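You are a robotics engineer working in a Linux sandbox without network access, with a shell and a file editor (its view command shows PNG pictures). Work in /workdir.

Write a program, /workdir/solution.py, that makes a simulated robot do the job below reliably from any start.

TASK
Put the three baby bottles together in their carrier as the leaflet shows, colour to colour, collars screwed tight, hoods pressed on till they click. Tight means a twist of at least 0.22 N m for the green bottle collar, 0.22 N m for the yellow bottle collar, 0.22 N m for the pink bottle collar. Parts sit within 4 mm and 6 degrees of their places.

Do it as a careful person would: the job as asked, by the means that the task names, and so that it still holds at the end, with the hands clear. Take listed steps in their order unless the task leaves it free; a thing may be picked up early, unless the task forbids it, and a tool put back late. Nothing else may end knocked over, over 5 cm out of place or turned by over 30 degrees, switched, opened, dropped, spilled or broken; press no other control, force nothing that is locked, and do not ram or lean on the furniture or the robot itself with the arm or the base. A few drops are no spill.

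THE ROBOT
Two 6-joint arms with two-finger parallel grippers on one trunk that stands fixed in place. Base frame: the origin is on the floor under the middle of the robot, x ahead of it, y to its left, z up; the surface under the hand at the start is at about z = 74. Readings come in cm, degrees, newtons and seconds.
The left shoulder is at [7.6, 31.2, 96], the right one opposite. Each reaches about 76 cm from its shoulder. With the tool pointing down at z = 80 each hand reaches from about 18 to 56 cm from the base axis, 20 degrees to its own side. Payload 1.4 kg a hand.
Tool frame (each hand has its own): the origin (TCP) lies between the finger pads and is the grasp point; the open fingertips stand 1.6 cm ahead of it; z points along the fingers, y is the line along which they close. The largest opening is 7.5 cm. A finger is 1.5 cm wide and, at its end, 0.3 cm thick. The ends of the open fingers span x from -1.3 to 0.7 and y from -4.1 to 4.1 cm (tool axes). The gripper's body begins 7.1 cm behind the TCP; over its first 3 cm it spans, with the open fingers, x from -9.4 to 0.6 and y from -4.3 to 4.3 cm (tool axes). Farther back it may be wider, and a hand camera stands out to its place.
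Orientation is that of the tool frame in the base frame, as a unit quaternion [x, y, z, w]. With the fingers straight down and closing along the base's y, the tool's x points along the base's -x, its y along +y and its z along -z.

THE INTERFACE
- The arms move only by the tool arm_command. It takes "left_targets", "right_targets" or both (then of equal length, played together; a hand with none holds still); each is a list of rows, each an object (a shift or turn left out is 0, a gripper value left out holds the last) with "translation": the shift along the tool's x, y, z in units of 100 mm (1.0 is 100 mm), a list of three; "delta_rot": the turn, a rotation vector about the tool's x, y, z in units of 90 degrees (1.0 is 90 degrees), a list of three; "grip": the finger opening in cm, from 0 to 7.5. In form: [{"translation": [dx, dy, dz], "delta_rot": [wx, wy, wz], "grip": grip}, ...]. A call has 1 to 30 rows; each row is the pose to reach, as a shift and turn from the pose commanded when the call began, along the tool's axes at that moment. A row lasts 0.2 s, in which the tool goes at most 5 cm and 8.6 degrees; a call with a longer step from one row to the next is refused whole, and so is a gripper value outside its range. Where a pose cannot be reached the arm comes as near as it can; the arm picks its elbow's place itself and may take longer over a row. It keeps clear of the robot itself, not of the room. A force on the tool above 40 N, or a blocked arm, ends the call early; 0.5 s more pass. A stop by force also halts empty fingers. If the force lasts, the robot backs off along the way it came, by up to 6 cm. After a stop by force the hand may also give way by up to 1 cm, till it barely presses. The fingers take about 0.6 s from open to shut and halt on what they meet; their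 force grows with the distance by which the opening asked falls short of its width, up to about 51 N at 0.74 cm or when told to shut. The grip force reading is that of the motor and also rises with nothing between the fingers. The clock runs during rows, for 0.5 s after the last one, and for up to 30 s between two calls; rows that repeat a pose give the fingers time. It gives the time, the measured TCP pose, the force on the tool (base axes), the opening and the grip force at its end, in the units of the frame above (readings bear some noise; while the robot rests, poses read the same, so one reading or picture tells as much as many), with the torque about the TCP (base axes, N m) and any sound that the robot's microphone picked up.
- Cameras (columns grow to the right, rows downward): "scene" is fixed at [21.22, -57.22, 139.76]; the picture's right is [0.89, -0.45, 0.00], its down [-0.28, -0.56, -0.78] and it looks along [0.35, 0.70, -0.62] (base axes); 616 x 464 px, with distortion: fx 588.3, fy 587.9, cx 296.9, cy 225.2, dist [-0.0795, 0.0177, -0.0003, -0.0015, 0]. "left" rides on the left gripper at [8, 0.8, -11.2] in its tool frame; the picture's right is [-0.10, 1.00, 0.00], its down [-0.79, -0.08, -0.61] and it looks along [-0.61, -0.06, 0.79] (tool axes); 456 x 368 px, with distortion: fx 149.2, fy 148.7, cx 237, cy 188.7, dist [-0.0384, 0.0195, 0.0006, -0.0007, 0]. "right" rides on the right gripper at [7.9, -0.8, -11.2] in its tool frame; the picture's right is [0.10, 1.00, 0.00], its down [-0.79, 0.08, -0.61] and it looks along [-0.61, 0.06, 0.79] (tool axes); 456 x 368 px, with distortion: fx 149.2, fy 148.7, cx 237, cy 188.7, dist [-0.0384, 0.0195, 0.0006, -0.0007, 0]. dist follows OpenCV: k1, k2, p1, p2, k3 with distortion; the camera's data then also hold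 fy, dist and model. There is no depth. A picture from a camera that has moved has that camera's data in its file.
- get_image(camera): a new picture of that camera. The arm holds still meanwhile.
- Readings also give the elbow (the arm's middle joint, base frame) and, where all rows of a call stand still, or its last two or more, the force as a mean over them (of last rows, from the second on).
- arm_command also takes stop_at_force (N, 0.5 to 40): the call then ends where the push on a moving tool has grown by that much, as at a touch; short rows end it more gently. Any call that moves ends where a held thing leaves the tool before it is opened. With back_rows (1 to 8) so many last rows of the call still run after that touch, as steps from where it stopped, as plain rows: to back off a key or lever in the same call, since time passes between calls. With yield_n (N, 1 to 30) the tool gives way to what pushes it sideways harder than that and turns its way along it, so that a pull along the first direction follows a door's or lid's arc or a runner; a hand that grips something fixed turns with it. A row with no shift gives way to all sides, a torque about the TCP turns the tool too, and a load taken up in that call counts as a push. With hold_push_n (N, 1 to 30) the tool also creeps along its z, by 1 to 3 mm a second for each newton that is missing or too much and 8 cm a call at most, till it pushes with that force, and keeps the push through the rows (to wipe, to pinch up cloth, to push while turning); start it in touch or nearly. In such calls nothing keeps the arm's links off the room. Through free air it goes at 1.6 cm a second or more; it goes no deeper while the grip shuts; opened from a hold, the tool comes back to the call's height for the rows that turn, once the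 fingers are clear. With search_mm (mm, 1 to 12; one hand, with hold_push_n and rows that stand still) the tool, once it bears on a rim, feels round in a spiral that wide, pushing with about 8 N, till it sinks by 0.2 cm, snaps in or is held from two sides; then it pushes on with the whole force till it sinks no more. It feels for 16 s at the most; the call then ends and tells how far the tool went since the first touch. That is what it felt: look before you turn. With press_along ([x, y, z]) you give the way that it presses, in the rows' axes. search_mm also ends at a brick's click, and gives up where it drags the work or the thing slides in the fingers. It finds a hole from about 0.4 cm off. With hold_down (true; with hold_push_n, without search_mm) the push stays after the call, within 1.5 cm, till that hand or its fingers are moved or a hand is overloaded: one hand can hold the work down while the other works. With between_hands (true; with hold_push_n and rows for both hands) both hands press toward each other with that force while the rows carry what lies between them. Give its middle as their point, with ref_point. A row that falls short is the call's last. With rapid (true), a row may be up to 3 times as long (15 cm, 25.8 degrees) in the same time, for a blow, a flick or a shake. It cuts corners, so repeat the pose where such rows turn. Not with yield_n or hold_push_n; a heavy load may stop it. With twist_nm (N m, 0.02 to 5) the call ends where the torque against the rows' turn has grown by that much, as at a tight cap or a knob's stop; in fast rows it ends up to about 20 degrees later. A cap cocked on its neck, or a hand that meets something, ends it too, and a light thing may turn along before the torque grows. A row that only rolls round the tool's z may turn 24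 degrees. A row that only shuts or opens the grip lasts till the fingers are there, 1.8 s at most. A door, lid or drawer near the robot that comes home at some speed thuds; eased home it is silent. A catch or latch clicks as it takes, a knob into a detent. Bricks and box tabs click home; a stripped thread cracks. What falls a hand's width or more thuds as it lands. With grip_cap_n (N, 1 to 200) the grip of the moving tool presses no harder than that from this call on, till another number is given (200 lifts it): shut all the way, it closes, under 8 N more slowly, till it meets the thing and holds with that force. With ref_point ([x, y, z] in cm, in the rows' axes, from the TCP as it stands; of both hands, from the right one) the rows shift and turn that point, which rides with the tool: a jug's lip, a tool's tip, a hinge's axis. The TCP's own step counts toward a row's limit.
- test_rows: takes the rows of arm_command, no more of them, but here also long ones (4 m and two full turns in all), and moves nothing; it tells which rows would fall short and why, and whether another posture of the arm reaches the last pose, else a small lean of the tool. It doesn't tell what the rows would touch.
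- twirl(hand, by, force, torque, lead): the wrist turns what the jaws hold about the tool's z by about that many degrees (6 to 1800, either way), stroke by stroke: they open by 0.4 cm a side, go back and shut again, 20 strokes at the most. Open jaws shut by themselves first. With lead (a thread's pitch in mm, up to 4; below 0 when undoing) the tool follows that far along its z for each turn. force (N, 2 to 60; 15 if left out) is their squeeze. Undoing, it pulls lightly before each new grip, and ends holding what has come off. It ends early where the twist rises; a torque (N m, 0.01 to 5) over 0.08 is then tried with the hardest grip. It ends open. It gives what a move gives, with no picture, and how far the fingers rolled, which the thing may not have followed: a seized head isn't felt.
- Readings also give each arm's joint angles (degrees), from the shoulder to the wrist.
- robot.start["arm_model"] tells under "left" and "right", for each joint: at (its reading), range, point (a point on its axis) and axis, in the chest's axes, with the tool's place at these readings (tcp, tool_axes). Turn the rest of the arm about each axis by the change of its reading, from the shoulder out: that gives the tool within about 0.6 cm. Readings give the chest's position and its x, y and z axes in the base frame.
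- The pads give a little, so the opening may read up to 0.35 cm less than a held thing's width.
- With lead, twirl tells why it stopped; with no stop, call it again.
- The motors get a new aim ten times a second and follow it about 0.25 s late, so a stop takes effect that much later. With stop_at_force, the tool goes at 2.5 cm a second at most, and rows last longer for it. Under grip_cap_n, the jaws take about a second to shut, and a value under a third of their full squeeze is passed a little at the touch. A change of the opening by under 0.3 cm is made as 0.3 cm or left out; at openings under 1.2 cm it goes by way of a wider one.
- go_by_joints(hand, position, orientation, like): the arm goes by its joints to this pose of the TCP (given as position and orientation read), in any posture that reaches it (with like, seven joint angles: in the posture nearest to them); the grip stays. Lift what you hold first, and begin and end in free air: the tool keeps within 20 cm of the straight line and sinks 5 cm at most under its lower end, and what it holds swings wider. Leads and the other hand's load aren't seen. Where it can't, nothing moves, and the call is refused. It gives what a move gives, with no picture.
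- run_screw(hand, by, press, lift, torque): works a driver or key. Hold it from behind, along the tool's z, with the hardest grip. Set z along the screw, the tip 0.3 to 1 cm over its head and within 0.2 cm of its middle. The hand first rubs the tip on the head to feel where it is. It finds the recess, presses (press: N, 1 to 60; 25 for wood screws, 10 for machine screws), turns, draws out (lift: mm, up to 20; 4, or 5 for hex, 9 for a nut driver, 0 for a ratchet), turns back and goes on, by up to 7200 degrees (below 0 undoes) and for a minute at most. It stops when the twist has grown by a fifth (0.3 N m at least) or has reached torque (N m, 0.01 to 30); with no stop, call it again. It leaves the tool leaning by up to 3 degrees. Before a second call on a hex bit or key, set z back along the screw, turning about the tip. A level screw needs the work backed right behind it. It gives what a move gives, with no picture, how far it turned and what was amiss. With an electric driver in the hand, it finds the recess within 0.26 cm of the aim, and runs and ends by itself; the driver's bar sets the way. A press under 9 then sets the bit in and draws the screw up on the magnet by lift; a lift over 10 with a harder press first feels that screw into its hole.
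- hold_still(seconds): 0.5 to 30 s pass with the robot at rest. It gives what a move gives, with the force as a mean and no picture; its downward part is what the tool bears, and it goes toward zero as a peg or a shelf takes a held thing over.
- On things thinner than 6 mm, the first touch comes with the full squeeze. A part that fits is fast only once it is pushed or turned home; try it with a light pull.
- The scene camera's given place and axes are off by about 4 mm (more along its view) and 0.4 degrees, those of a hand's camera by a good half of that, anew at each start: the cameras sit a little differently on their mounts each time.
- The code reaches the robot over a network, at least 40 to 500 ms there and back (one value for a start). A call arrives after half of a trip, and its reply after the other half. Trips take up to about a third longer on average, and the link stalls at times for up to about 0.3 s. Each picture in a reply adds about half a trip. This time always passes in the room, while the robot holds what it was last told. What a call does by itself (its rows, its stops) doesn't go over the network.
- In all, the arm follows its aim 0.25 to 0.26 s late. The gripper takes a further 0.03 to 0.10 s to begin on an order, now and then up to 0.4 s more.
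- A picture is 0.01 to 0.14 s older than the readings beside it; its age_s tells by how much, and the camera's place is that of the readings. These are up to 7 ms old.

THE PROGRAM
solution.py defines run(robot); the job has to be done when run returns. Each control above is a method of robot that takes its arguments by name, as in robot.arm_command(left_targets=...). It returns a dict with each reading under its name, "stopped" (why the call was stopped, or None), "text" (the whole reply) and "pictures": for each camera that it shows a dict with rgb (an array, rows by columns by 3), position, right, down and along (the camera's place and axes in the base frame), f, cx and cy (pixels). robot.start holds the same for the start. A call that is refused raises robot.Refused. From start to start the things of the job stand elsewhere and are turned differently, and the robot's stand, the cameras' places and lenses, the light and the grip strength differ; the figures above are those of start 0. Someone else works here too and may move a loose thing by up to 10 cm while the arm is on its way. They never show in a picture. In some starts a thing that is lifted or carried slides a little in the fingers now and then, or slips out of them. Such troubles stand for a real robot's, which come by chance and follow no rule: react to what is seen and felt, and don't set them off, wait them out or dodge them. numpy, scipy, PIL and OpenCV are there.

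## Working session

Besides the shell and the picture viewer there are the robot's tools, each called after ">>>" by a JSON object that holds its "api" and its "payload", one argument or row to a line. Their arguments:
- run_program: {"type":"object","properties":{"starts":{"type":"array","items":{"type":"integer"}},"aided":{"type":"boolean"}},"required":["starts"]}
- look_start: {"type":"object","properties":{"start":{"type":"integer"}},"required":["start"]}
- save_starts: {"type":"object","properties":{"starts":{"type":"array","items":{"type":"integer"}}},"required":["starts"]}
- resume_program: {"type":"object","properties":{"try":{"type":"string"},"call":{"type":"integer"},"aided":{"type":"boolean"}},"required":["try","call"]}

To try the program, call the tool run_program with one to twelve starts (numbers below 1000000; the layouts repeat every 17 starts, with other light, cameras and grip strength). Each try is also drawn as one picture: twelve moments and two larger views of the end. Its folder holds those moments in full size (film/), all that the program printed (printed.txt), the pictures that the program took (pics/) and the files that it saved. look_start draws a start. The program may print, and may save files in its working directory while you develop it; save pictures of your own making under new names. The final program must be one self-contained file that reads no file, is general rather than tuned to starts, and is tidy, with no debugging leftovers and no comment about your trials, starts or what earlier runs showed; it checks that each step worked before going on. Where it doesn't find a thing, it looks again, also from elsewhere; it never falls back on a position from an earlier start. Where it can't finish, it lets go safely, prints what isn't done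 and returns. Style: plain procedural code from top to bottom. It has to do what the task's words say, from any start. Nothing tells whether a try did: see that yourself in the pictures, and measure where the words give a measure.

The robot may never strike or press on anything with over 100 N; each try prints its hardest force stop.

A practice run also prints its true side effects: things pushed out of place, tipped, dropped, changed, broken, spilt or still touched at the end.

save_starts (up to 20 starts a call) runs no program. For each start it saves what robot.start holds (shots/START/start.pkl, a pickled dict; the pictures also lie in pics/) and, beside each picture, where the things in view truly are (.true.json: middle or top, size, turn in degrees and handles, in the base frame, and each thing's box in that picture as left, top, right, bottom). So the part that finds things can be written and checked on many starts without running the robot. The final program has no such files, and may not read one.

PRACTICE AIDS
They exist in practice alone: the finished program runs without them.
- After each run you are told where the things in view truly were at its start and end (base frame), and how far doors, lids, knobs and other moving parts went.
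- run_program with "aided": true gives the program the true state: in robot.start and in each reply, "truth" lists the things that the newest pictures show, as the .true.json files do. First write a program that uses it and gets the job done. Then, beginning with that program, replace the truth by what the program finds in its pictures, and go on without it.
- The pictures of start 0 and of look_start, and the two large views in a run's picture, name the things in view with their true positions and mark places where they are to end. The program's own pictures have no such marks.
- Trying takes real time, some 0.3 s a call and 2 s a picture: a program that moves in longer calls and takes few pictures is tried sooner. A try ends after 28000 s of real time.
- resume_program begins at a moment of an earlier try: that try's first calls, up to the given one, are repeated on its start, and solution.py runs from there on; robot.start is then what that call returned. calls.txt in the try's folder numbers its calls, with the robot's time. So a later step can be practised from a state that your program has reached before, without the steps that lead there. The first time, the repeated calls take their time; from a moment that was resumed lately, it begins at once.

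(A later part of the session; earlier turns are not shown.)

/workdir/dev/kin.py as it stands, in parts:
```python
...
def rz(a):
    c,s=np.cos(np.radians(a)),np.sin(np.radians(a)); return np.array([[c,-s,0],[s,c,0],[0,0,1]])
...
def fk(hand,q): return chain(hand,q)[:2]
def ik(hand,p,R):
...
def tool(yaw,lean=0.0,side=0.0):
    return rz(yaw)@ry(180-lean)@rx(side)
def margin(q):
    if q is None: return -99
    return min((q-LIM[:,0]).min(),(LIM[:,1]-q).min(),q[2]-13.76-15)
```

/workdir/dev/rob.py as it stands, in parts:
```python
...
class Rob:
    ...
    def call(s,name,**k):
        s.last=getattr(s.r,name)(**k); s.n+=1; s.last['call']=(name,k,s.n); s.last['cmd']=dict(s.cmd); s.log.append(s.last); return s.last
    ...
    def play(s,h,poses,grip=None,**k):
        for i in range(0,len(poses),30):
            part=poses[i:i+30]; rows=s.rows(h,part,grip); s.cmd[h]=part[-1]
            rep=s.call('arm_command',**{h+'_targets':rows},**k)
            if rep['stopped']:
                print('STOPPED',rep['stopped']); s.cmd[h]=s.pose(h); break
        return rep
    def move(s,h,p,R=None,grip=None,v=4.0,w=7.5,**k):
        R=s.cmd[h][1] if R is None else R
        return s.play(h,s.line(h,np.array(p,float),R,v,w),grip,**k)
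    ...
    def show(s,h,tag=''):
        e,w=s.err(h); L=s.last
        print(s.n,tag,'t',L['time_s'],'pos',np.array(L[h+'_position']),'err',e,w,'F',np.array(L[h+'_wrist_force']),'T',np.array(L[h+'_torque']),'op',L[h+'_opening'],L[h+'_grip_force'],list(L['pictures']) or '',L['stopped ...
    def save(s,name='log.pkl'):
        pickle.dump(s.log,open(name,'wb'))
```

>>> {"api": "run_program", "payload": {
  "starts": [4],
  "aided": true
}}

```text
start 4: the program ran to its end; ended at 18 s after 18 calls; force stops 0; side effects: none; picture: runs/003_start4/film.png
truly, at the start (base frame, cm): bottle carrier middle [38.3, 11.3, 75.9], turned -89.0 degrees; green sleeved bottle middle [27.0, 13.0, 79.6], turned -83.0 degrees; vent tube middle [29.8, 36.9, 79.3], turned -64.0 degrees; teat middle [40.3, -8.2, 76.1], turned 87.0 degrees; yellow sleeved bottle middle [26.1, 25.5, 79.6], turned -51.0 degrees; vent tube middle [35.7, 39.7, 79.3], turned -64.0 degrees; teat middle [47.7, -1.9, 76.1], turned 100.0 degrees; pink sleeved bottle middle [47.9, 20.6, 79.6], turned 73.0 degrees; vent tube middle [41.5, 42.5, 79.3], turned -64.0 degrees; teat middle [30.4, 4.2, 76.1], turned -15.0 degrees; green bottle collar middle [42.1, -20.8, 75.3], turned 89.0 degrees; green bottle hood middle [20.0, -5.4, 76.0], turned -134.0 degrees; yellow bottle collar middle [36.7, -33.7, 75.3], turned -71.0 degrees; yellow bottle hood middle [29.8, -8.7, 76.0], turned 160.0 degrees; pink bottle collar middle [56.4, -30.8, 75.3], turned -25.0 degrees; pink bottle hood middle [19.5, -15.7, 76.0], turned 61.0 degrees
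truly, at the end (base frame, cm): bottle carrier middle [38.3, 11.3, 75.9], turned -89.0 degrees; green sleeved bottle middle [27.0, 13.0, 79.6], turned -83.0 degrees; vent tube middle [29.8, 36.9, 79.3], turned -64.0 degrees; teat middle [40.3, -8.2, 76.1], turned 87.0 degrees; yellow sleeved bottle middle [26.1, 25.5, 79.6], turned -51.0 degrees; vent tube middle [35.7, 39.7, 79.3], turned -64.0 degrees; teat middle [47.7, -1.9, 76.1], turned 100.0 degrees; pink sleeved bottle middle [47.9, 20.6, 79.6], turned 73.0 degrees; vent tube middle [41.5, 42.5, 79.3], turned -64.0 degrees; teat middle [30.4, 4.2, 76.1], turned -15.0 degrees; green bottle collar middle [42.1, -20.8, 75.3], turned 89.0 degrees; green bottle hood middle [20.0, -5.4, 76.0], turned -134.0 degrees; yellow bottle collar middle [36.7, -33.7, 75.3], turned -71.0 degrees; yellow bottle hood middle [29.8, -8.7, 76.0], turned 160.0 degrees; pink bottle collar middle [56.4, -30.8, 75.3], turned -25.0 degrees; pink bottle hood middle [19.5, -15.7, 76.0], turned 61.0 degrees
ruth', 'pictures', 'arm_model'])
time_s: 2.1
left_position: [27.69, 43.21, 98.99]
left_orientation: [-0.004, 1.0, 0.001, -0.005]
left_wrist_force: [0.2, 0.1, 0.1]
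left_torque: [0.0, -0.08, 0.03]
left_opening: 7.5
left_grip_force: 0.0
left_joint angles: [-26.7, 4.9, 0.0, 97.4, 78.2, 90.4, -26.2]
left_elbow: [9.8, 31.9, 122.29]
right_position: [24.97, -44.9, 98.03]
right_orientation: [0.264, 0.965, -0.003, 0.003]
right_wrist_force: [-3.8, 2.6, -2.1]
right_torque: [-0.04, 0.0, -0.05]
right_opening: 7.5
right_grip_force: 0.0
right_joint angles: [-36.9, 2.4, 0.0, 102.0, 75.2, 90.1, -6.3]
right_elbow: [8.51, -31.9, 122.41]
right joints allow a turn about the tool's z of: [130.0, -110.0]
chest position: [0.0, -0.02, 95.97]
chest axes: [[1.0, -0.0001, 0.0], [0.0001, 1.0, 0.0], [0.0, 0.0, 1.0]]
dict_keys(['stopped', 'text', 'time_s', 'left_position', 'left_orientation', 'left_wrist_force', 'left_torque', 'left_opening', 'left_grip_force', 'left_joint angles', 'left_elbow', 'right_position', 'right_orientation', 'right_wrist_force', 'right_torque', 'right_opening', 'right_grip_force', 'right_joint angles', 'right_elbow', "right joints allow a turn about the tool's z of", 'chest position', 'chest axes', 'truth', 'pictures', 'call', 'cmd'])
1  t 2.1 pos [ 24.97 -44.9   98.03] err [-0.03  0.1   0.03] [-0.42 -0.24 -0.6 ] F [-3.8  2.6 -2.1] T [-0.04  0.   -0.05] op 7.5 0.0  
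taken
dict_keys(['stopped', 'text', 'taken', 'truth', 'pictures', 'call', 'cmd'])
3  t 3.9 pos [35.02 25.19 96.81] err [ 0.02  0.19 -0.19] [-0.11  0.11 -0.46] F [-5.2  0.6 -1.9] T [ 0.   -0.01 -0.06] op 7.5 0.0  
5  t 5.4 pos [38.72 10.69 96.98] err [ 0.72 -0.31 -0.02] [-0.8  -1.03 -1.03] F [-6.2  2.2 -1.7] T [ 0.02 -0.04 -0.02] op 7.5 0.0  
7  t 6.8 pos [37.76 10.91 92.18] err [-0.24 -0.09  0.18] [0.18 0.66 1.76] F [0.2 0.1 1.9] T [0.05 0.05 0.09] op 7.5 0.1  
9  t 9.1 pos [37.78 11.08 91.68] err [-0.22  0.08 -0.32] [ 0.04  0.72 -1.76] F [ 6.2 -2.5  0.1] T [-0.05  0.06  0.  ] op 7.5 0.0  
11  t 12.8 pos [37.79 11.15 91.78] err [-0.21  0.15 -0.22] [0.12 0.5  1.2 ] F [ 4.3 -2.3 -0.2] T [0.   0.05 0.03] op 7.5 0.0  
13  t 15.1 pos [43.64  5.09 92.01] err [-0.36  0.09  0.01] [ 0.14  0.68 -1.84] F [-1.8  1.3  0.6] T [ 0.    0.08 -0.02] op 7.5 0.1  
15  t 16.1 pos [48.93  5.52 91.34] err [-1.07  0.52 -0.66] [1.45 2.47 0.96] F [ 7.1 -4.4  0.5] T [0.06 0.08 0.06] op 7.5 0.1  
17  t 17.8 pos [38.89 -0.62 89.99] err [ 0.89 -0.62 -0.01] [-1.68 -1.95 -0.49] F [-5.4  5.6 -1.6] T [-0.02 -0.03 -0.03] op 7.5 0.1
```

```bash
cd /workdir; ls -R runs/003_start4 | head -60; head -c 600 runs/003_start4/printed.txt; cat runs/003_start4/calls.txt | cut -c1-200 | head; python3 -c "
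import cv2, numpy as np,glob
f=sorted(glob.glob('runs/003_start4/pics/*left.png'))[-8:]
ims=[cv2.resize(cv2.imread(x),None,fx=1.4,fy=1.4,interpolation=cv2.INTER_CUBIC) for x in f]+[]
ims.append(ims[0]*0)
cv2.imwrite('view/a.png',np.vstack([np.hstack(ims[:3]),np.hstack(ims[3:6]),np.hstack(ims[6:9])]))
"
```

```text
runs/003_start4:
calls.txt
film
film.png
log.pkl
pics
printed.txt
solution.py

runs/003_start4/film:
00_0s.png
01_0s.png
02_2s.png
03_2s.png
04_2s.png
05_9s.png
06_9s.png
07_15s.png
08_15s.png
09_15s.png
10_18s.png
11_18s.png

runs/003_start4/pics:
000_left.json
000_left.png
000_right.json
000_right.png
000_scene.json
000_scene.png
002_scene.json
002_scene.png
004_left.json
004_left.png
006_left.json
006_left.png
008_left.json
008_left.png
011_left.json
011_left.png
013_left.json
013_left.png
016_left.json
016_left.png
018_left.json
018_left.png
020_left.json
020_left.png
/workdir/runs/003_start4 ['Refused', 'start']
dict_keys(['stopped', 'text', 'time_s', 'left_position', 'left_orientation', 'left_wrist_force', 'left_torque', 'left_opening', 'left_grip_force', 'left_joint angles', 'left_elbow', 'right_position', 'right_orientation', 'right_wrist_force', 'right_torque', 'right_opening', 'right_grip_force', 'right_joint angles', 'right_elbow', 'chest position', 'chest axes', 'truth', 'pictures', 'arm_model'])
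time_s: 2.1
left_position: [27.69, 43.21, 98.99]
left_orientation: [-0.004, 1.0, 0.001, -0.005]
left_wrist_force: [0.2, 0.1, 0.1]
left_torque: [0.0, -0.08,1 2.1 s arm_command
2 2.1 s get_image
3 3.9 s arm_command
4 4.0 s get_image
5 5.4 s arm_command
6 5.4 s get_image
7 6.8 s arm_command
8 6.9 s get_image
9 9.1 s arm_command
10 9.1 s get_image
```

View /workdir/view/a.png

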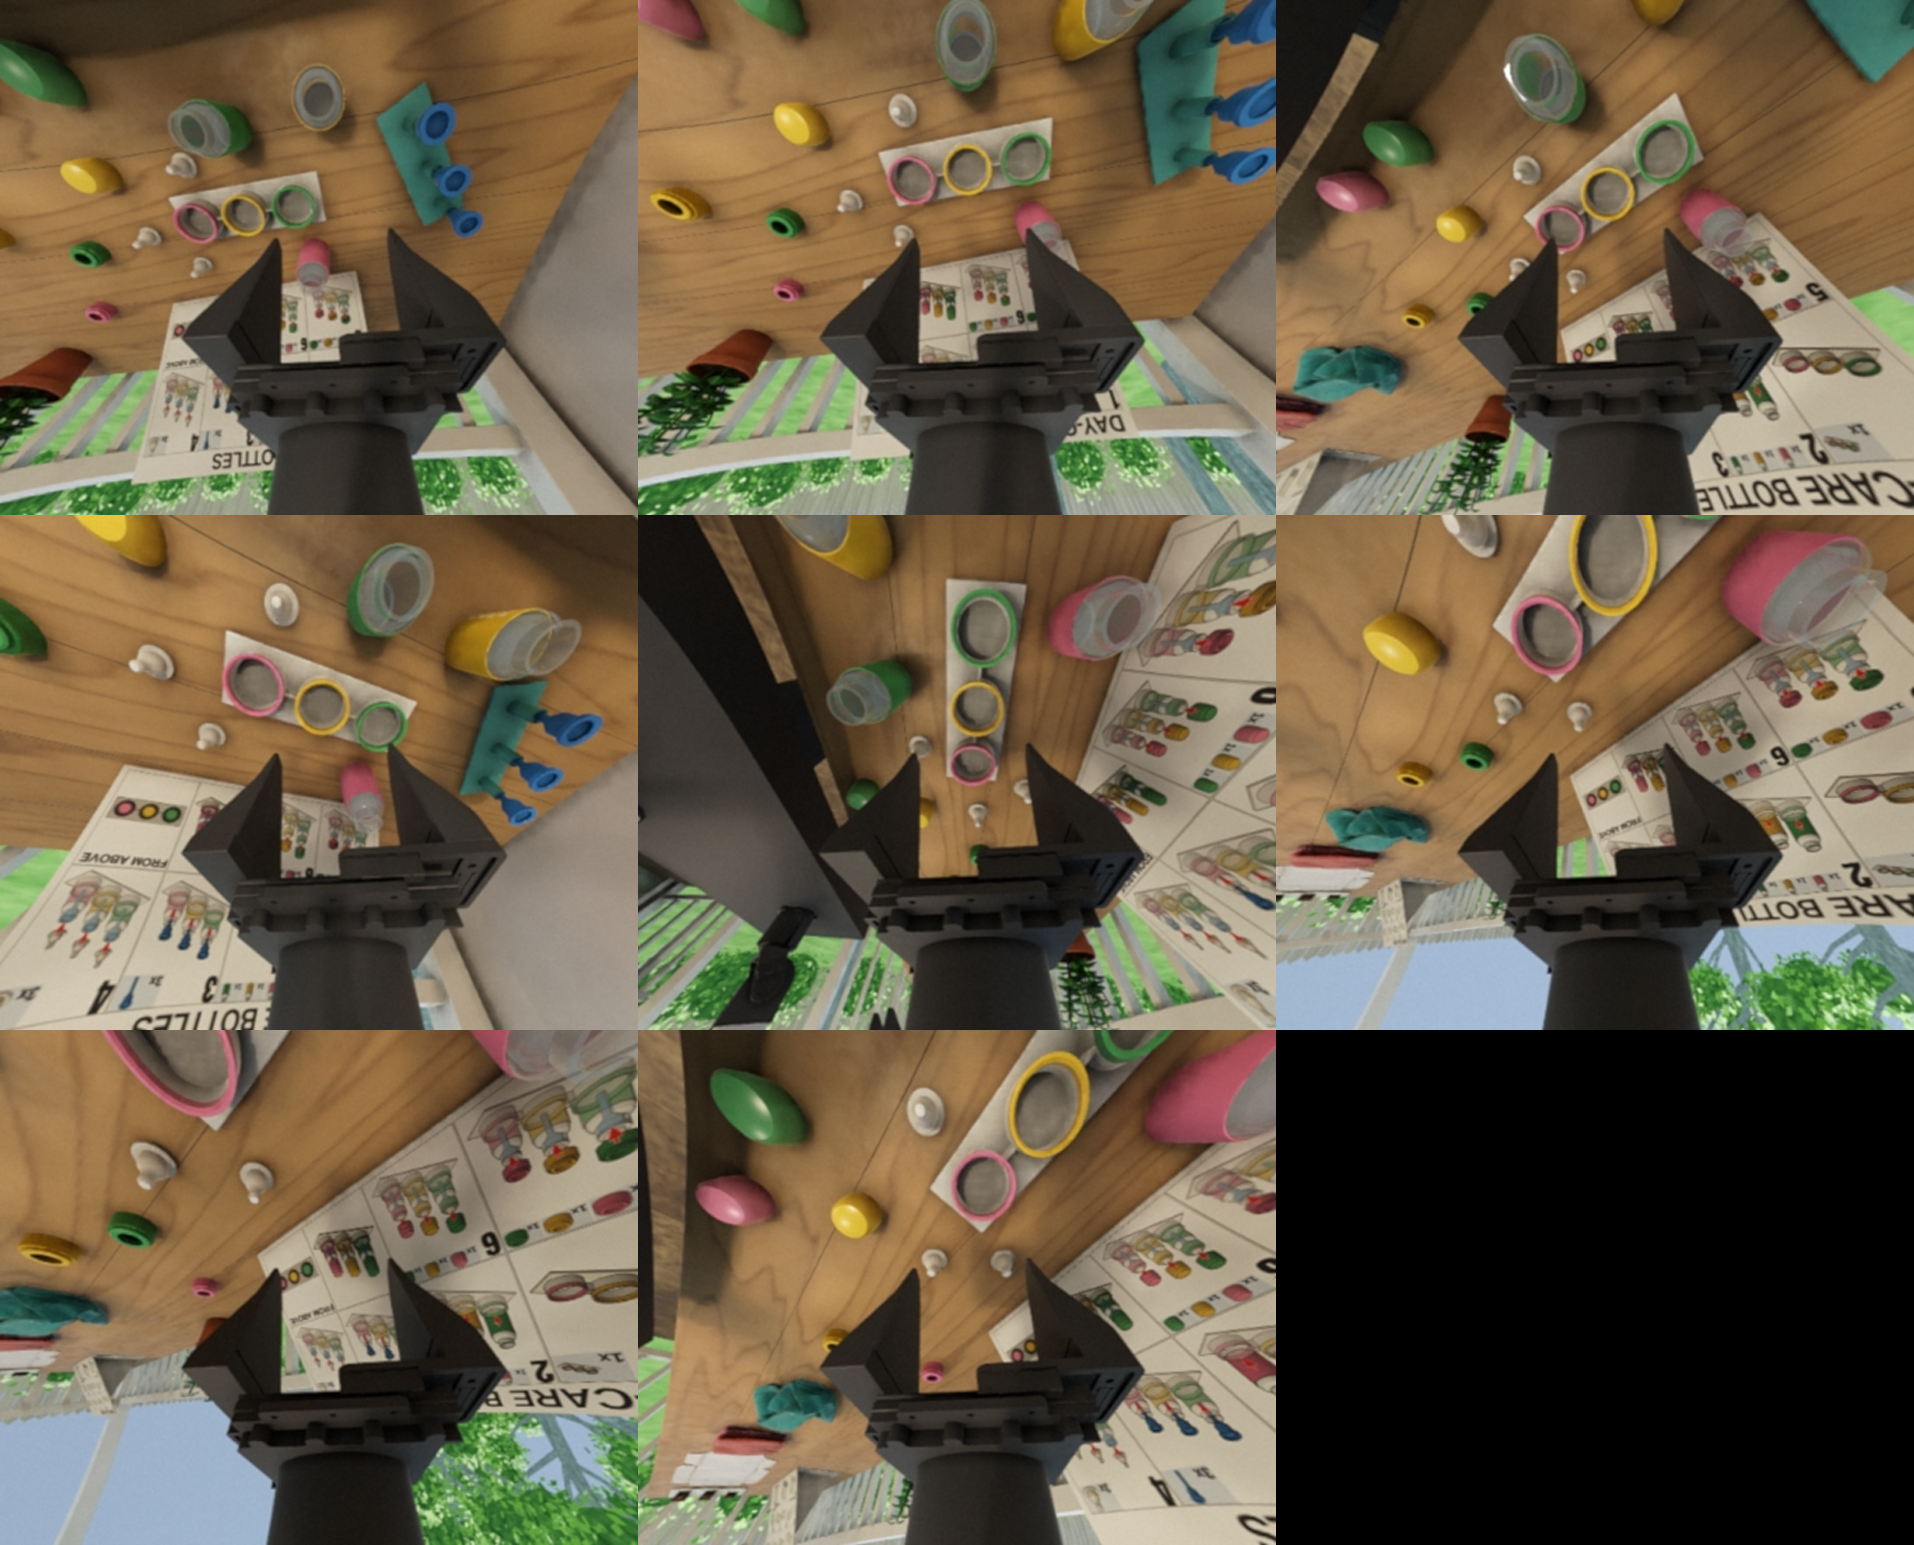

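```bash
cd /workdir; cat > solution.py <<'E'
import sys, os
sys.path.insert(0,'/workdir/dev')
import numpy as np
from rob import *
def run(robot):
    r=Rob(robot); rng=np.random.default_rng(1)
    r.move('right',[25,-45,98],tool(-30))
    h='left'
    r.move(h,[36,28,95],tool(0))
    q=ik(h,*r.cmd[h])
    def go(qq,n=1,hold=0):
        q0=ik(h,*r.cmd[h])
        r.play(h,[fk(h,q0+(qq-q0)*(i+1)/n) for i in range(n)]+[fk(h,qq)]*hold)
    base=q.copy()
    # slow staircase on all joints together
    for sg,n in ((1,10),(-1,20),(1,10)):
        for i in range(n):
            q=q+sg*np.array([.3,.3,-.3,.5,.5,.5]); go(q)
    r.call('hold_still',seconds=1); r.call('hold_still',seconds=3)
    for i in range(40):
        q=base+rng.uniform(-1,1,6)*[5,3,3,4,5,8]; go(q,n=3,hold=(0 if i<20 else 2))
    r.save()
E
cat > dev/an1.py <<'E'
import pickle,sys; sys.path.insert(0,'dev')
from rob import *
L=pickle.load(open(sys.argv[1]+'/log.pkl','rb')); h='left'; prev=None
for l in L[2:]:
    if h+'_position' not in l: continue
    qc=ik(h,*l['cmd'][h]); qm=np.delete(l[h+'_joint angles'],2)
    if prev is not None: print(l['time_s'],'dcmd',np.round(qc-prev[0],1),'dmeas',qm-prev[1],'err',np.round(qc-qm,1), l[h+'_wrist_force'])
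    prev=qc,qm
E
```

```text
(no output)
```

>>> {"api": "run_program", "payload": {
  "starts": [4]
}}

```text
start 4: the program crashed; ended at 93 s after 84 calls; force stops 0; side effects: none; picture: runs/004_start4/film.png
truly, at the start (base frame, cm): bottle carrier middle [38.3, 11.3, 75.9], turned -89.0 degrees; green sleeved bottle middle [27.0, 13.0, 79.6], turned -83.0 degrees; vent tube middle [29.8, 36.9, 79.3], turned -64.0 degrees; teat middle [40.3, -8.2, 76.1], turned 87.0 degrees; yellow sleeved bottle middle [26.1, 25.5, 79.6], turned -51.0 degrees; vent tube middle [35.7, 39.7, 79.3], turned -64.0 degrees; teat middle [47.7, -1.9, 76.1], turned 100.0 degrees; pink sleeved bottle middle [47.9, 20.6, 79.6], turned 73.0 degrees; vent tube middle [41.5, 42.5, 79.3], turned -64.0 degrees; teat middle [30.4, 4.2, 76.1], turned -15.0 degrees; green bottle collar middle [42.1, -20.8, 75.3], turned 89.0 degrees; green bottle hood middle [20.0, -5.4, 76.0], turned -134.0 degrees; yellow bottle collar middle [36.7, -33.7, 75.3], turned -71.0 degrees; yellow bottle hood middle [29.8, -8.7, 76.0], turned 160.0 degrees; pink bottle collar middle [56.4, -30.8, 75.3], turned -25.0 degrees; pink bottle hood middle [19.5, -15.7, 76.0], turned 61.0 degrees
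truly, at the end (base frame, cm): bottle carrier middle [38.3, 11.3, 75.9], turned -89.0 degrees; green sleeved bottle middle [27.0, 13.0, 79.6], turned -83.0 degrees; vent tube middle [29.8, 36.9, 79.3], turned -64.0 degrees; teat middle [40.3, -8.2, 76.1], turned 87.0 degrees; yellow sleeved bottle middle [26.1, 25.5, 79.6], turned -51.0 degrees; vent tube middle [35.7, 39.7, 79.3], turned -64.0 degrees; teat middle [47.7, -1.9, 76.1], turned 100.0 degrees; pink sleeved bottle middle [47.9, 20.6, 79.6], turned 73.0 degrees; vent tube middle [41.5, 42.5, 79.3], turned -64.0 degrees; teat middle [30.4, 4.2, 76.1], turned -15.0 degrees; green bottle collar middle [42.1, -20.8, 75.3], turned 89.0 degrees; green bottle hood middle [20.0, -5.4, 76.0], turned -134.0 degrees; yellow bottle collar middle [36.7, -33.7, 75.3], turned -71.0 degrees; yellow bottle hood middle [29.8, -8.7, 76.0], turned 160.0 degrees; pink bottle collar middle [56.4, -30.8, 75.3], turned -25.0 degrees; pink bottle hood middle [19.5, -15.7, 76.0], turned 61.0 degrees
Traceback (most recent call last):
  File "solution.py", line 21, in run
    q=base+rng.uniform(-1,1,6)*[5,3,3,4,5,8]; go(q,n=3,hold=(0 if i<20 else 2))
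                                              ~~^^^^^^^^^^^^^^^^^^^^^^^^^^^^^^^
  File "solution.py", line 13, in go
    r.play(h,[fk(h,q0+(qq-q0)*(i+1)/n) for i in range(n)]+[fk(h,qq)]*hold)
    ~~~~~~^^^^^^^^^^^^^^^^^^^^^^^^^^^^^^^^^^^^^^^^^^^^^^^^^^^^^^^^^^^^^^^^
  File "/workdir/dev/rob.py", line 26, in play
    rep=s.call('arm_command',**{h+'_targets':rows},**k)
  File "/workdir/dev/rob.py", line 11, in call
    s.last=getattr(s.r,name)(**k); s.n+=1; s.last['call']=(name,k,s.n); s.last['cmd']=dict(s.cmd); s.log.append(s.last); return s.last
           ~~~~~~~~~~~~~~~~~^^^^^
Refused: row 1 steps farther than a row can; nothing moved
```

```bash
cd /workdir; python3 - <<'E'
s=open('solution.py').read()
s=s.replace("go(q,n=3,","go(q,n=5,").replace("def run(robot):\n    r=Rob(robot); rng","def run(robot):\n    r=Rob(robot)\n    try: main(r)\n    finally: r.save()\ndef main(r):\n    rng")
open('solution.py','w').write(s)
E
```

```text
(no output)
```

>>> {"api": "run_program", "payload": {
  "starts": [4],
  "aided": true
}}

```text
start 4: the program ran to its end; ended at 111 s after 84 calls; force stops 0; side effects: none; picture: runs/005_start4/film.png
truly, at the start (base frame, cm): bottle carrier middle [38.3, 11.3, 75.9], turned -89.0 degrees; green sleeved bottle middle [27.0, 13.0, 79.6], turned -83.0 degrees; vent tube middle [29.8, 36.9, 79.3], turned -64.0 degrees; teat middle [40.3, -8.2, 76.1], turned 87.0 degrees; yellow sleeved bottle middle [26.1, 25.5, 79.6], turned -51.0 degrees; vent tube middle [35.7, 39.7, 79.3], turned -64.0 degrees; teat middle [47.7, -1.9, 76.1], turned 100.0 degrees; pink sleeved bottle middle [47.9, 20.6, 79.6], turned 73.0 degrees; vent tube middle [41.5, 42.5, 79.3], turned -64.0 degrees; teat middle [30.4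, 4.2, 76.1], turned -15.0 degrees; green bottle collar middle [42.1, -20.8, 75.3], turned 89.0 degrees; green bottle hood middle [20.0, -5.4, 76.0], turned -134.0 degrees; yellow bottle collar middle [36.7, -33.7, 75.3], turned -71.0 degrees; yellow bottle hood middle [29.8, -8.7, 76.0], turned 160.0 degrees; pink bottle collar middle [56.4, -30.8, 75.3], turned -25.0 degrees; pink bottle hood middle [19.5, -15.7, 76.0], turned 61.0 degrees
truly, at the end (base frame, cm): bottle carrier middle [38.3, 11.3, 75.9], turned -89.0 degrees; green sleeved bottle middle [27.0, 13.0, 79.6], turned -83.0 degrees; vent tube middle [29.8, 36.9, 79.3], turned -64.0 degrees; teat middle [40.3, -8.2, 76.1], turned 87.0 degrees; yellow sleeved bottle middle [26.1, 25.5, 79.6], turned -51.0 degrees; vent tube middle [35.7, 39.7, 79.3], turned -64.0 degrees; teat middle [47.7, -1.9, 76.1], turned 100.0 degrees; pink sleeved bottle middle [47.9, 20.6, 79.6], turned 73.0 degrees; vent tube middle [41.5, 42.5, 79.3], turned -64.0 degrees; teat middle [30.4, 4.2, 76.1], turned -15.0 degrees; green bottle collar middle [42.1, -20.8, 75.3], turned 89.0 degrees; green bottle hood middle [20.0, -5.4, 76.0], turned -134.0 degrees; yellow bottle collar middle [36.7, -33.7, 75.3], turned -71.0 degrees; yellow bottle hood middle [29.8, -8.7, 76.0], turned 160.0 degrees; pink bottle collar middle [56.4, -30.8, 75.3], turned -25.0 degrees; pink bottle hood middle [19.5, -15.7, 76.0], turned 61.0 degrees
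```

```bash
cd /workdir; python3 dev/an1.py runs/005_start4 | awk 'NR<=42 && NR%2==0 || NR>40' | cut -c1-150 | head -52
```

```text
5.0 dcmd [ 0.3  0.3 -0.3  0.5  0.5  0.5] dmeas [ 0.3  0.2 -0.2  0.5  0.2  0.4] err [ 0.4 -0.1  0.   0.4  0.8  0.7] [-5.2, 1.2, -2.7]
6.6 dcmd [ 0.3  0.3 -0.3  0.5  0.5  0.5] dmeas [ 0.5  0.5 -0.5  0.6  0.5  0.6] err [ 0.  -0.2  0.2  0.4  0.5  0.5] [-5.8, 1.6, -1.9]
8.1 dcmd [ 0.3  0.3 -0.3  0.5  0.5  0.5] dmeas [ 0.4  0.5 -0.5  0.8  0.5  0.6] err [ 0.2 -0.2  0.1  0.2  0.7  0.6] [-6.1, 1.4, -1.7]
9.6 dcmd [ 0.3  0.3 -0.3  0.5  0.5  0.5] dmeas [ 0.5  0.2 -0.3  0.5  0.6  0.6] err [ 0.   0.2 -0.2  0.5  0.6  0.5] [-2.4, 1.0, -0.1]
11.2 dcmd [ 0.3  0.3 -0.3  0.5  0.5  0.5] dmeas [ 0.   0.3 -0.2  0.5  0.2  0.2] err [ 0.3  0.1 -0.2  0.4  0.8  0.7] [-5.4, 1.9, -1.9]
12.7 dcmd [-0.3 -0.3  0.3 -0.5 -0.5 -0.5] dmeas [-0.4 -0.1  0.3 -0.3 -0.1 -0.1] err [ 0.2 -0.4  0.2 -0.4  0.  -0.2] [4.3, -1.1, -0.4]
14.2 dcmd [-0.3 -0.3  0.3 -0.5 -0.5 -0.5] dmeas [-0.2 -0.2  0.1 -0.3 -0.3 -0.4] err [-0.1 -0.5  0.5 -0.7 -0.7 -0.6] [6.3, -1.6, 1.1]
15.8 dcmd [-0.3 -0.3  0.3 -0.5 -0.5 -0.5] dmeas [-0.3 -0.2  0.3 -0.5 -0.9 -0.6] err [ 0.  -0.4  0.1 -0.3 -0.4 -0.4] [6.1, -2.1, 1.0]
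17.3 dcmd [-0.3 -0.3  0.3 -0.5 -0.5 -0.5] dmeas [-0.4 -0.3  0.2 -0.6 -0.5 -0.5] err [ 0.  -0.7  0.5 -0.5 -0.6 -0.6] [6.2, -0.9, 1.9]
18.8 dcmd [-0.3 -0.3  0.3 -0.5 -0.5 -0.5] dmeas [-0.1 -0.3  0.3 -0.3 -0.3 -0.3] err [-0.3 -0.3  0.1 -0.6 -0.7 -0.8] [5.1, -1.2, 0.4]
20.4 dcmd [-0.3 -0.3  0.3 -0.5 -0.5 -0.5] dmeas [-0.4 -0.3  0.  -0.3 -0.5 -0.5] err [-0.1 -0.3  0.3 -0.6 -0.6 -0.8] [6.5, -0.7, 0.3]
22.1 dcmd [-0.3 -0.3  0.3 -0.5 -0.5 -0.5] dmeas [-0.2 -0.1  0.  -0.1 -0.3 -0.3] err [-0.2 -0.6  0.5 -0.8 -0.6 -0.7] [5.9, -0.4, 1.3]
23.8 dcmd [-0.3 -0.3  0.3 -0.5 -0.5 -0.5] dmeas [-0.3 -0.6  0.6 -0.9 -0.4 -0.4] err [-0.1 -0.1  0.  -0.3 -0.6 -0.8] [5.5, -1.5, 0.6]
25.6 dcmd [-0.3 -0.3  0.3 -0.5 -0.5 -0.5] dmeas [-0.4 -0.3  0.2 -0.4 -0.6 -0.7] err [ 0.  -0.3  0.  -0.4 -0.5 -0.5] [5.1, -1.2, 1.4]
27.1 dcmd [-0.3 -0.3  0.3 -0.5 -0.5 -0.5] dmeas [-0.7 -0.3  0.4 -0.4 -0.8 -0.7] err [ 0.1 -0.3 -0.1 -0.4 -0.5 -0.5] [5.8, -0.3, 1.5]
28.8 dcmd [ 0.3  0.3 -0.3  0.5  0.5  0.5] dmeas [0.4 0.  0.1 0.  0.1 0. ] err [ 0.   0.3 -0.3  0.5  0.4  0.5] [1.0, 1.2, 0.7]
30.4 dcmd [ 0.3  0.3 -0.3  0.5  0.5  0.5] dmeas [ 0.   0.4 -0.3  0.7  0.3  0.6] err [0.1 0.1 0.1 0.  0.6 0.3] [-6.1, 1.0, -1.5]
32.0 dcmd [ 0.3  0.3 -0.3  0.5  0.5  0.5] dmeas [ 0.4  0.5 -0.4  0.4  0.5  0.5] err [0.  0.1 0.1 0.1 0.6 0.5] [-6.0, 0.8, -1.6]
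33.5 dcmd [ 0.3  0.3 -0.3  0.5  0.5  0.5] dmeas [ 0.4  0.5 -0.5  0.6  0.6  1. ] err [ 0.1 -0.   0.   0.2  0.7  0.3] [-6.5, 0.7, -1.9]
35.1 dcmd [ 0.3  0.3 -0.3  0.5  0.5  0.5] dmeas [ 0.1  0.3 -0.1  0.5  0.3  0.1] err [ 0.3  0.2 -0.3  0.4  0.8  0.7] [-3.8, 1.4, -1.3]
36.7 dcmd [0. 0. 0. 0. 0. 0.] dmeas [0.2 0.  0.  0.  0.4 0.2] err [ 0.1  0.2 -0.3  0.4  0.4  0.5] [-3.1, 1.1, -1.2]
40.2 dcmd [0. 0. 0. 0. 0. 0.] dmeas [ 0.   0.  -0.1  0.   0.   0.1] err [ 0.1  0.2 -0.2  0.4  0.4  0.4] [-2.1, 0.5, -1.3]
41.8 dcmd [ 0.1  2.7 -2.1  3.6 -1.9 -1.2] dmeas [ 0.   2.6 -2.2  3.7 -0.9 -0.2] err [ 0.2  0.3 -0.1  0.3 -0.6 -0.6] [-6.2, 0.9, -2.1]
43.4 dcmd [ 3.2 -3.2  2.4 -7.4  4.4  1.8] dmeas [ 3.1 -2.5  2.1 -6.4  3.1  0.7] err [ 0.3 -0.5  0.2 -0.6  0.7  0.5] [6.3, -0.1, 1.5]
45.1 dcmd [-5.   2.3 -1.5  3.4 -6.2 -2.2] dmeas [-4.7  1.8 -1.2  2.3 -4.8 -1.2] err [ 0.  -0.  -0.1  0.5 -0.7 -0.4] [-1.1, -0.5, 1.1]
46.6 dcmd [-1.3 -3.2  2.7 -1.4  3.5  9.2] dmeas [-1.3 -3.   2.6 -0.6  2.2  8. ] err [ 0.1 -0.2  0.  -0.3  0.7  0.8] [5.3, -0.2, 0.6]
48.2 dcmd [ 7.6  2.8 -1.3 -0.  -3.2 -0.2] dmeas [ 7.4  2.3 -0.9 -0.3 -2.1  0.7] err [ 0.2  0.3 -0.3 -0.  -0.5 -0.1] [-5.7, 1.1, -1.7]
49.8 dcmd [-4.5 -3.7  0.5  4.   4.5 -0.8] dmeas [-4.3 -2.8 -0.5  3.9  3.2 -0.7] err [ 0.1 -0.6  0.6  0.1  0.8 -0.2] [5.9, -1.7, 0.8]
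51.3 dcmd [-4.8  2.5 -1.  -5.7  0.3 -1. ] dmeas [-4.8  1.7 -0.2 -5.1  0.5 -1.1] err [ 0.1  0.2 -0.1 -0.6  0.6 -0.1] [-5.7, -1.2, -0.9]
52.9 dcmd [ 5.5 -1.6  2.3  3.6 -1.3 -1.6] dmeas [ 5.7 -0.8  1.8  2.7 -0.2 -1.2] err [-0.  -0.6  0.3  0.3 -0.5 -0.5] [5.2, -0.1, 0.6]
54.5 dcmd [-4.5  3.4 -0.9  2.2 -3.2  0.8] dmeas [-4.4  2.6 -0.5  2.  -3.   0. ] err [-0.1  0.2 -0.1  0.5 -0.7  0.3] [-5.7, -0.8, -2.4]
56.0 dcmd [ 0.4 -4.4  1.   0.6  6.8 -5.3] dmeas [ 0.4 -3.7  0.7  1.   5.3 -4.3] err [-0.1 -0.6  0.2  0.1  0.9 -0.7] [4.1, 1.0, -1.6]
57.6 dcmd [ 0.8 -0.4 -1.3 -1.1 -0.4 -3. ] dmeas [ 0.7 -0.8 -0.8 -0.9  0.2 -3.1] err [ 0.1 -0.2 -0.2 -0.1  0.3 -0.7] [3.0, -1.0, -0.5]
59.2 dcmd [-0.6  3.8  1.   2.  -6.9  3.2] dmeas [-0.2  3.6  0.5  1.7 -5.6  2.3] err [-0.3 -0.   0.2  0.2 -1.   0.2] [-4.2, 0.6, -0.4]
60.7 dcmd [ 6.8 -1.3 -1.3 -7.5  5.2  7. ] dmeas [ 6.3 -1.  -1.1 -6.8  3.5  6.6] err [ 0.2 -0.3  0.  -0.6  0.7  0.6] [3.2, -0.3, -1.9]
62.3 dcmd [ -0.7   2.8   0.4   1.8   1.  -11.3] dmeas [-0.6  2.1  0.4  1.   1.2 -9.9] err [ 0.1  0.4  0.1  0.2  0.5 -0.8] [-2.5, -0.2, 1.2]
64.0 dcmd [ 0.  -4.9  1.  -0.6 -3.9  1.7] dmeas [ 0.1 -4.1  0.9 -0.1 -2.9  0.4] err [ 0.  -0.5  0.2 -0.3 -0.5  0.5] [5.6, -0.3, -0.4]
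65.6 dcmd [-1.4  0.7 -2.6 -1.3 -1.1  1.7] dmeas [-1.3  0.3 -2.3 -1.2 -1.2  1.6] err [-0.1 -0.1 -0.1 -0.4 -0.5  0.6] [-6.2, -0.5, -1.2]
67.2 dcmd [-5.9  2.7 -0.1  5.8  3.9  0.2] dmeas [-5.6  2.4 -0.3  5.   2.9  0.6] err [-0.3  0.3  0.1  0.3  0.5  0.1] [-4.3, -0.6, -1.1]
68.8 dcmd [ 7.6 -0.   2.6 -3.1 -1.1 -3.8] dmeas [ 7.1  0.1  2.7 -2.2 -0.2 -3. ] err [ 0.2  0.1 -0.  -0.5 -0.4 -0.6] [3.7, 0.3, 2.0]
70.3 dcmd [ 1.3 -2.3 -3.3 -2.1 -2.9  9.1] dmeas [ 1.2 -1.6 -3.5 -2.1 -2.7  7.4] err [ 0.3 -0.6  0.1 -0.6 -0.5  1. ] [1.1, 0.4, -2.4]
71.9 dcmd [-3.  -0.7  0.7  2.8  4.1 -4.9] dmeas [-2.9 -0.8  0.3  2.4  2.8 -3.3] err [ 0.2 -0.5  0.6 -0.2  0.7 -0.6] [0.8, -1.4, -2.6]
73.8 dcmd [-1.1  4.3  2.1 -0.4 -2.2 -1.4] dmeas [-0.7  3.5  2.5 -0.3 -0.8 -1.1] err [-0.2  0.3  0.2 -0.3 -0.6 -0.9] [-1.1, -0.5, 1.7]
75.8 dcmd [-4.8 -3.8 -2.7 -0.4 -1.4  3.3] dmeas [-5.  -3.  -2.9 -0.3 -1.6  2.1] err [ 0.  -0.5  0.4 -0.4 -0.4  0.4] [1.0, -1.0, -2.6]
77.8 dcmd [8.6 3.4 3.  3.6 2.8 5.5] dmeas [8.6 3.1 3.1 3.1 2.  5.4] err [ 0.  -0.2  0.4  0.   0.5  0.4] [-5.2, 2.6, -0.3]
79.7 dcmd [ -2.8  -1.6  -4.3  -2.2  -3.8 -12.6] dmeas [ -2.8  -1.5  -3.8  -2.   -2.9 -11.7] err [ 0.  -0.3 -0.1 -0.1 -0.5 -0.4] [2.0, -0.6, -0.9]
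81.7 dcmd [-1.8  1.7  1.3  2.2  3.1  0.3] dmeas [-1.7  1.5  0.8  1.8  2.1 -0.1] err [-0.1 -0.1  0.4  0.3  0.6 -0.1] [-0.6, 0.1, 1.4]
83.7 dcmd [ 4.6 -2.3  0.   0.6 -4.   9.4] dmeas [ 4.1 -2.1  0.4  0.7 -3.1  8.4] err [ 0.4 -0.3 -0.   0.2 -0.4  0.9] [5.5, 0.6, 0.1]
85.7 dcmd [-7.8 -0.1 -0.4 -0.   2.7  3.9] dmeas [-7.2 -0.2 -0.5  0.3  1.9  4.4] err [-0.2 -0.2  0.1 -0.1  0.4  0.3] [-2.6, 0.1, -3.1]
87.6 dcmd [ 4.4  1.8  1.7 -4.3  0.1 -0.5] dmeas [ 4.   1.6  1.6 -3.8  0.   0.1] err [ 0.2  0.   0.2 -0.6  0.5 -0.3] [-0.2, 0.9, 1.7]
89.6 dcmd [-4.2  1.8  1.4  0.4  2.5 -9. ] dmeas [-4.1  2.   1.   0.1  2.2 -8.7] err [ 0.  -0.2  0.7 -0.3  0.7 -0.6] [-4.1, -0.2, 0.5]
91.5 dcmd [ 1.8 -2.9 -4.4  1.1  3.3 -1.5] dmeas [ 1.8 -2.4 -4.   0.6  3.6 -1.5] err [ 0.  -0.7  0.2  0.2  0.4 -0.6] [1.1, 1.3, -2.3]
```

```bash
cd /workdir; cat >> dev/rob.py <<'E'
    def pic(s,cam):
        keep=s.last; rep=s.call('get_image',camera=cam); rep['reading']={k:v for k,v in keep.items() if k not in('pictures','reading')}; s.last=keep; s.truth=rep.get('truth'); return rep['pictures'][cam]
    def jmove(s,h,p,R,grip=None,step=5.0,**k):
        q0=ik(h,*s.cmd[h]); q1=ik(h,np.array(p,float),R)
        assert margin(q1)>-8,(p,q1)
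        n=1
        while True:
            P=[fk(h,q0+(q1-q0)*i/n) for i in range(n+1)]
            if all(np.linalg.norm(a[0]-b[0])<4 and np.degrees(Rot.from_matrix(a[1].T@b[1]).magnitude())<8 for a,b in zip(P,P[1:])): break
            n+=1
        return s.play(h,P[1:],grip,**k)
E
cat > solution.py <<'E'
import sys, os
sys.path.insert(0,'/workdir/dev')
import numpy as np
from rob import *
def run(robot):
    r=Rob(robot)
    try: main(r)
    finally: r.save()
def main(r):
    h='right'
    r.move('left',[25,48,99],tool(20))
    def look(h,obj,yaw,lean,back,up):
        R=tool(yaw,lean); d=rz(yaw)@[1,0,0]
        cam=np.array(obj)-d*back+[0,0,up]; p=cam-R@[8,0,-11.2]
        print(p,ik(h,p,R))
        r.move(h,p,R); r.show(h); r.pic(h)
    r.move(h,[50,-30,92],tool(0,20))
    for yaw,lean,back,up in [(0,10,8,15),(0,30,9,11),(0,45,9,7),(0,55,7,5),(0,30,3,10)]:
        look(h,[56.4,-30.8,76],yaw,lean,back,up)
    r.move(h,[45,-15,92],tool(0,10))
    for yaw,lean,back,up in [(0,0,8,15),(0,20,5,12)]:
        look(h,[40.3,-8.2,76],yaw,lean,back,up)
    r.move(h,[40,-10,92],tool(40,0))
    for yaw,lean,back,up in [(90,0,8,16),(90,20,8,13),(100,30,8,11)]:
        look(h,[29.8,-8.7,76],yaw,lean,back,up)
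    r.move(h,[33,0,92],tool(90,10))
    for yaw,lean,back,up in [(80,20,12,15),(80,35,14,11)]:
        look(h,[27,13,80],yaw,lean,back,up)
    r.move(h,[33,-5,95],tool(60,10))
    r.move(h,[30,-30,97],tool(0,0))
    h='left'
    r.move(h,[30,45,97],tool(0,0)); r.pic(h)
    for yaw,lean,back,up in [(0,0,8,20),(-30,10,8,16),(-60,10,9,15),(-60,30,11,11)]:
        look(h,[35.7,39.7,83],yaw,lean,back,up)
    r.pic('scene')
E
```

```text
(no output)
```

>>> {"api": "run_program", "payload": {
  "starts": [4],
  "aided": true
}}

```text
start 4: the program ran to its end; ended at 36 s after 42 calls; force stops 0; side effects: none; picture: runs/006_start4/film.png
truly, at the start (base frame, cm): bottle carrier middle [38.3, 11.3, 75.9], turned -89.0 degrees; green sleeved bottle middle [27.0, 13.0, 79.6], turned -83.0 degrees; vent tube middle [29.8, 36.9, 79.3], turned -64.0 degrees; teat middle [40.3, -8.2, 76.1], turned 87.0 degrees; yellow sleeved bottle middle [26.1, 25.5, 79.6], turned -51.0 degrees; vent tube middle [35.7, 39.7, 79.3], turned -64.0 degrees; teat middle [47.7, -1.9, 76.1], turned 100.0 degrees; pink sleeved bottle middle [47.9, 20.6, 79.6], turned 73.0 degrees; vent tube middle [41.5, 42.5, 79.3], turned -64.0 degrees; teat middle [30.4, 4.2, 76.1], turned -15.0 degrees; green bottle collar middle [42.1, -20.8, 75.3], turned 89.0 degrees; green bottle hood middle [20.0, -5.4, 76.0], turned -134.0 degrees; yellow bottle collar middle [36.7, -33.7, 75.3], turned -71.0 degrees; yellow bottle hood middle [29.8, -8.7, 76.0], turned 160.0 degrees; pink bottle collar middle [56.4, -30.8, 75.3], turned -25.0 degrees; pink bottle hood middle [19.5, -15.7, 76.0], turned 61.0 degrees
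truly, at the end (base frame, cm): bottle carrier middle [38.3, 11.3, 75.9], turned -89.0 degrees; green sleeved bottle middle [27.0, 13.0, 79.6], turned -83.0 degrees; vent tube middle [29.8, 36.9, 79.3], turned -64.0 degrees; teat middle [40.3, -8.2, 76.1], turned 87.0 degrees; yellow sleeved bottle middle [26.1, 25.5, 79.6], turned -51.0 degrees; vent tube middle [35.7, 39.7, 79.3], turned -64.0 degrees; teat middle [47.7, -1.9, 76.1], turned 100.0 degrees; pink sleeved bottle middle [47.9, 20.6, 79.6], turned 73.0 degrees; vent tube middle [41.5, 42.5, 79.3], turned -64.0 degrees; teat middle [30.4, 4.2, 76.1], turned -15.0 degrees; green bottle collar middle [42.1, -20.8, 75.3], turned 89.0 degrees; green bottle hood middle [20.0, -5.4, 76.0], turned -134.0 degrees; yellow bottle collar middle [36.7, -33.7, 75.3], turned -71.0 degrees; yellow bottle hood middle [29.8, -8.7, 76.0], turned 160.0 degrees; pink bottle collar middle [56.4, -30.8, 75.3], turned -25.0 degrees; pink bottle hood middle [19.5, -15.7, 76.0], turned 61.0 degrees
13] [ -0.99  44.95  98.68 -18.62  89.18  -0.57]
9  t 7.9 pos [ 62.65 -31.    80.69] err [-0.51 -0.2  -0.44] [-0.15  1.92 -0.21] F [-0.5  0.8  3.4] T [-0.03  0.07 -0.05] op 7.5 0.1  
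[ 65.93 -30.8   80.3 ] [-0.83 68.77 40.11 41.13 89.59 -0.72]
11  t 9.4 pos [ 66.78 -30.88  80.65] err [ 0.85 -0.08  0.35] [ 0.03 -2.05 -0.11] F [-10.7   0.2   0.8] T [ 0.01 -0.03 -0.02] op 7.5 0.0  
[40.3 -8.2 79.8] [29.39 47.07 80.43 52.51 90.   29.39]
14  t 13.0 pos [40.23 -8.54 80.07] err [-0.07 -0.34  0.27] [-0.69  0.23  0.69] F [0.2 0.2 1.5] T [-0.08  0.    0.05] op 7.5 0.0  
[46.65 -8.2  80.21] [29.14 42.54 87.21 32.61 99.59 27.65]
16  t 14.3 pos [45.87 -8.17 79.94] err [-0.78  0.03 -0.27] [-0.07  2.28 -0.25] F [ 7.7  4.3 -1.6] T [0.03 0.1  0.  ] op 7.5 0.1  
[29.8 -8.7 80.8] [ 47.2   27.97 110.85  41.18  90.   -42.8 ]
19  t 18.1 pos [29.46 -8.97 80.75] err [-0.34 -0.27 -0.05] [-1.3   0.97 -1.46] F [ 3.5  3.6 -1. ] T [-0.08 -0.01 -0.02] op 7.5 0.0  
[29.8  -5.35 81.21] [ 44.14  20.47 120.4   24.91  75.79 -44.08]
21  t 19.4 pos [29.81 -6.05 81.01] err [ 0.01 -0.7  -0.2 ] [-2.01  0.35 -0.6 ] F [ 3.   3.9 -1.4] T [-0.08  0.   -0.05] op 7.5 0.1  
[29.01 -4.24 81.3 ] [ 41.86  18.44 124.88  19.73  64.87 -54.33]
23  t 20.4 pos [29.02 -4.69 81.1 ] err [ 0.01 -0.45 -0.2 ] [-1.96  0.35 -1.29] F [ 2.3  4.8 -2. ] T [-0.08  0.05 -0.05] op 7.5 0.0  
[26.89 12.36 87.21] [ 63.21  39.02  76.6   45.18  84.33 -15.83]
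26  t 23.7 pos [26.63 12.24 87.21] err [-0.26 -0.12 -0.  ] [-0.11  0.29  0.49] F [-3.1 -6.9 -1.3] T [-0.02  0.01  0.03] op 7.5 0.1  
[26.82 11.99 86.41] [ 61.3   27.67 101.07  17.7   79.4  -15.5 ]
28  t 24.8 pos [26.49 10.91 85.67] err [-0.33 -1.08 -0.74] [-3.62  0.82 -0.23] F [ 2.2  5.  -0.9] T [-0.07 -0.05  0.03] op 7.5 0.1  
[35.7 39.7 91.8] [-15.88  19.35  96.03  64.62  90.   -15.88]
34  t 31.4 pos [35.3  39.82 91.96] err [-0.4   0.12  0.16] [-0.11  0.57 -0.92] F [-4.8 -0.8 -1.3] T [ 0.04  0.08 -0.03] op 7.5 0.0  
[37.28 38.79 89.36] [-13.93  14.42 107.18  51.16  83.08 -43.49]
36  t 33.1 pos [36.84 38.87 89.33] err [-0.44  0.08 -0.03] [0.04 1.36 1.73] F [5.7 2.  0.8] T [0.03 0.08 0.03] op 7.5 0.1  
[36.11 38.99 88.36] [-14.08  12.73 111.59  52.91  80.39 -73.85]
38  t 34.8 pos [36.19 39.14 88.32] err [ 0.08  0.15 -0.04] [0.65 0.3  1.53] F [ 5.4  1.4 -0.9] T [ 0.04 -0.06  0.06] op 7.5 0.1  
[36.46 38.38 88.3 ] [-23.52  10.87 115.36  50.04  60.21 -82.53]
40  t 36.0 pos [36.03 38.83 88.11] err [-0.43  0.45 -0.19] [1.4  1.8  0.89] F [5.7 2.5 0.3] T [0.02 0.09 0.05] op 7.5 0.0
```

```bash
cd /workdir; cat > dev/vis0.py <<'E'
import numpy as np, cv2, pickle
from kin import *
def cam_of(pic):
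    R=np.array([pic['right'],pic['down'],pic['along']],float).T
    u,_,v=np.linalg.svd(R)
    return np.array(pic['position'],float),u@v
def proj_c(pic,X):
    z=np.maximum(X[...,2],1e-3); x=X[...,0]/z; y=X[...,1]/z; k1,k2,p1,p2,k3=pic['dist']
    r2=x*x+y*y; g=1+r2*(k1+r2*(k2+r2*k3))
    return np.stack([pic['cx']+pic['f']*(x*g+2*p1*x*y+p2*(r2+2*x*x)),pic['cy']+pic['fy']*(y*g+p1*(r2+2*y*y)+2*p2*x*y)],-1)
def proj(pic,cam,P): return proj_c(pic,(P-cam[0])@cam[1])
def facing(pic,cam,c,span,n=400):
    a=np.array(c,float)-cam[0]; a/=np.linalg.norm(a); r=np.cross(a,[0,0,1]); r/=np.linalg.norm(r); d=np.cross(a,r)
    g=(np.arange(n)-(n-1)/2)/n*span
    P=np.array(c)+g[None,:,None]*r+g[:,None,None]*d
    uv=proj(pic,cam,P).astype(np.float32)
    return cv2.remap(pic['rgb'],uv[...,0],uv[...,1],cv2.INTER_CUBIC)
def pics_of(run):
    out=[]
    for l in pickle.load(open(run+'/log.pkl','rb'))[1:]:
        for k,p in l['pictures'].items(): out.append((k,p,l))
    return out
def sheet(ims,cols,name):
    while len(ims)%cols: ims.append(ims[0]*0)
    cv2.imwrite(name,np.vstack([np.hstack(ims[i:i+cols]) for i in range(0,len(ims),cols)])[...,::-1])
E
cat > dev/t.py <<'E'
import sys; sys.path.insert(0,'dev')
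from vis0 import *
P=pics_of('runs/006_start4')
C=[([56.4,-30.8,75.3],9)]*5+[([40.3,-8.2,76],8)]*2+[([29.8,-8.7,76],9)]*3+[([27,13,80],15)]*2+[([35.7,39.7,80],15)]*5
ims=[facing(p,cam_of(p),c,s,380) for (k,p,l),(c,s) in zip(P,C)]
del ims[12]; del ims[0]
sheet(ims,5,'view/a.png')
E
python3 dev/t.py
```

```text
(no output)
```

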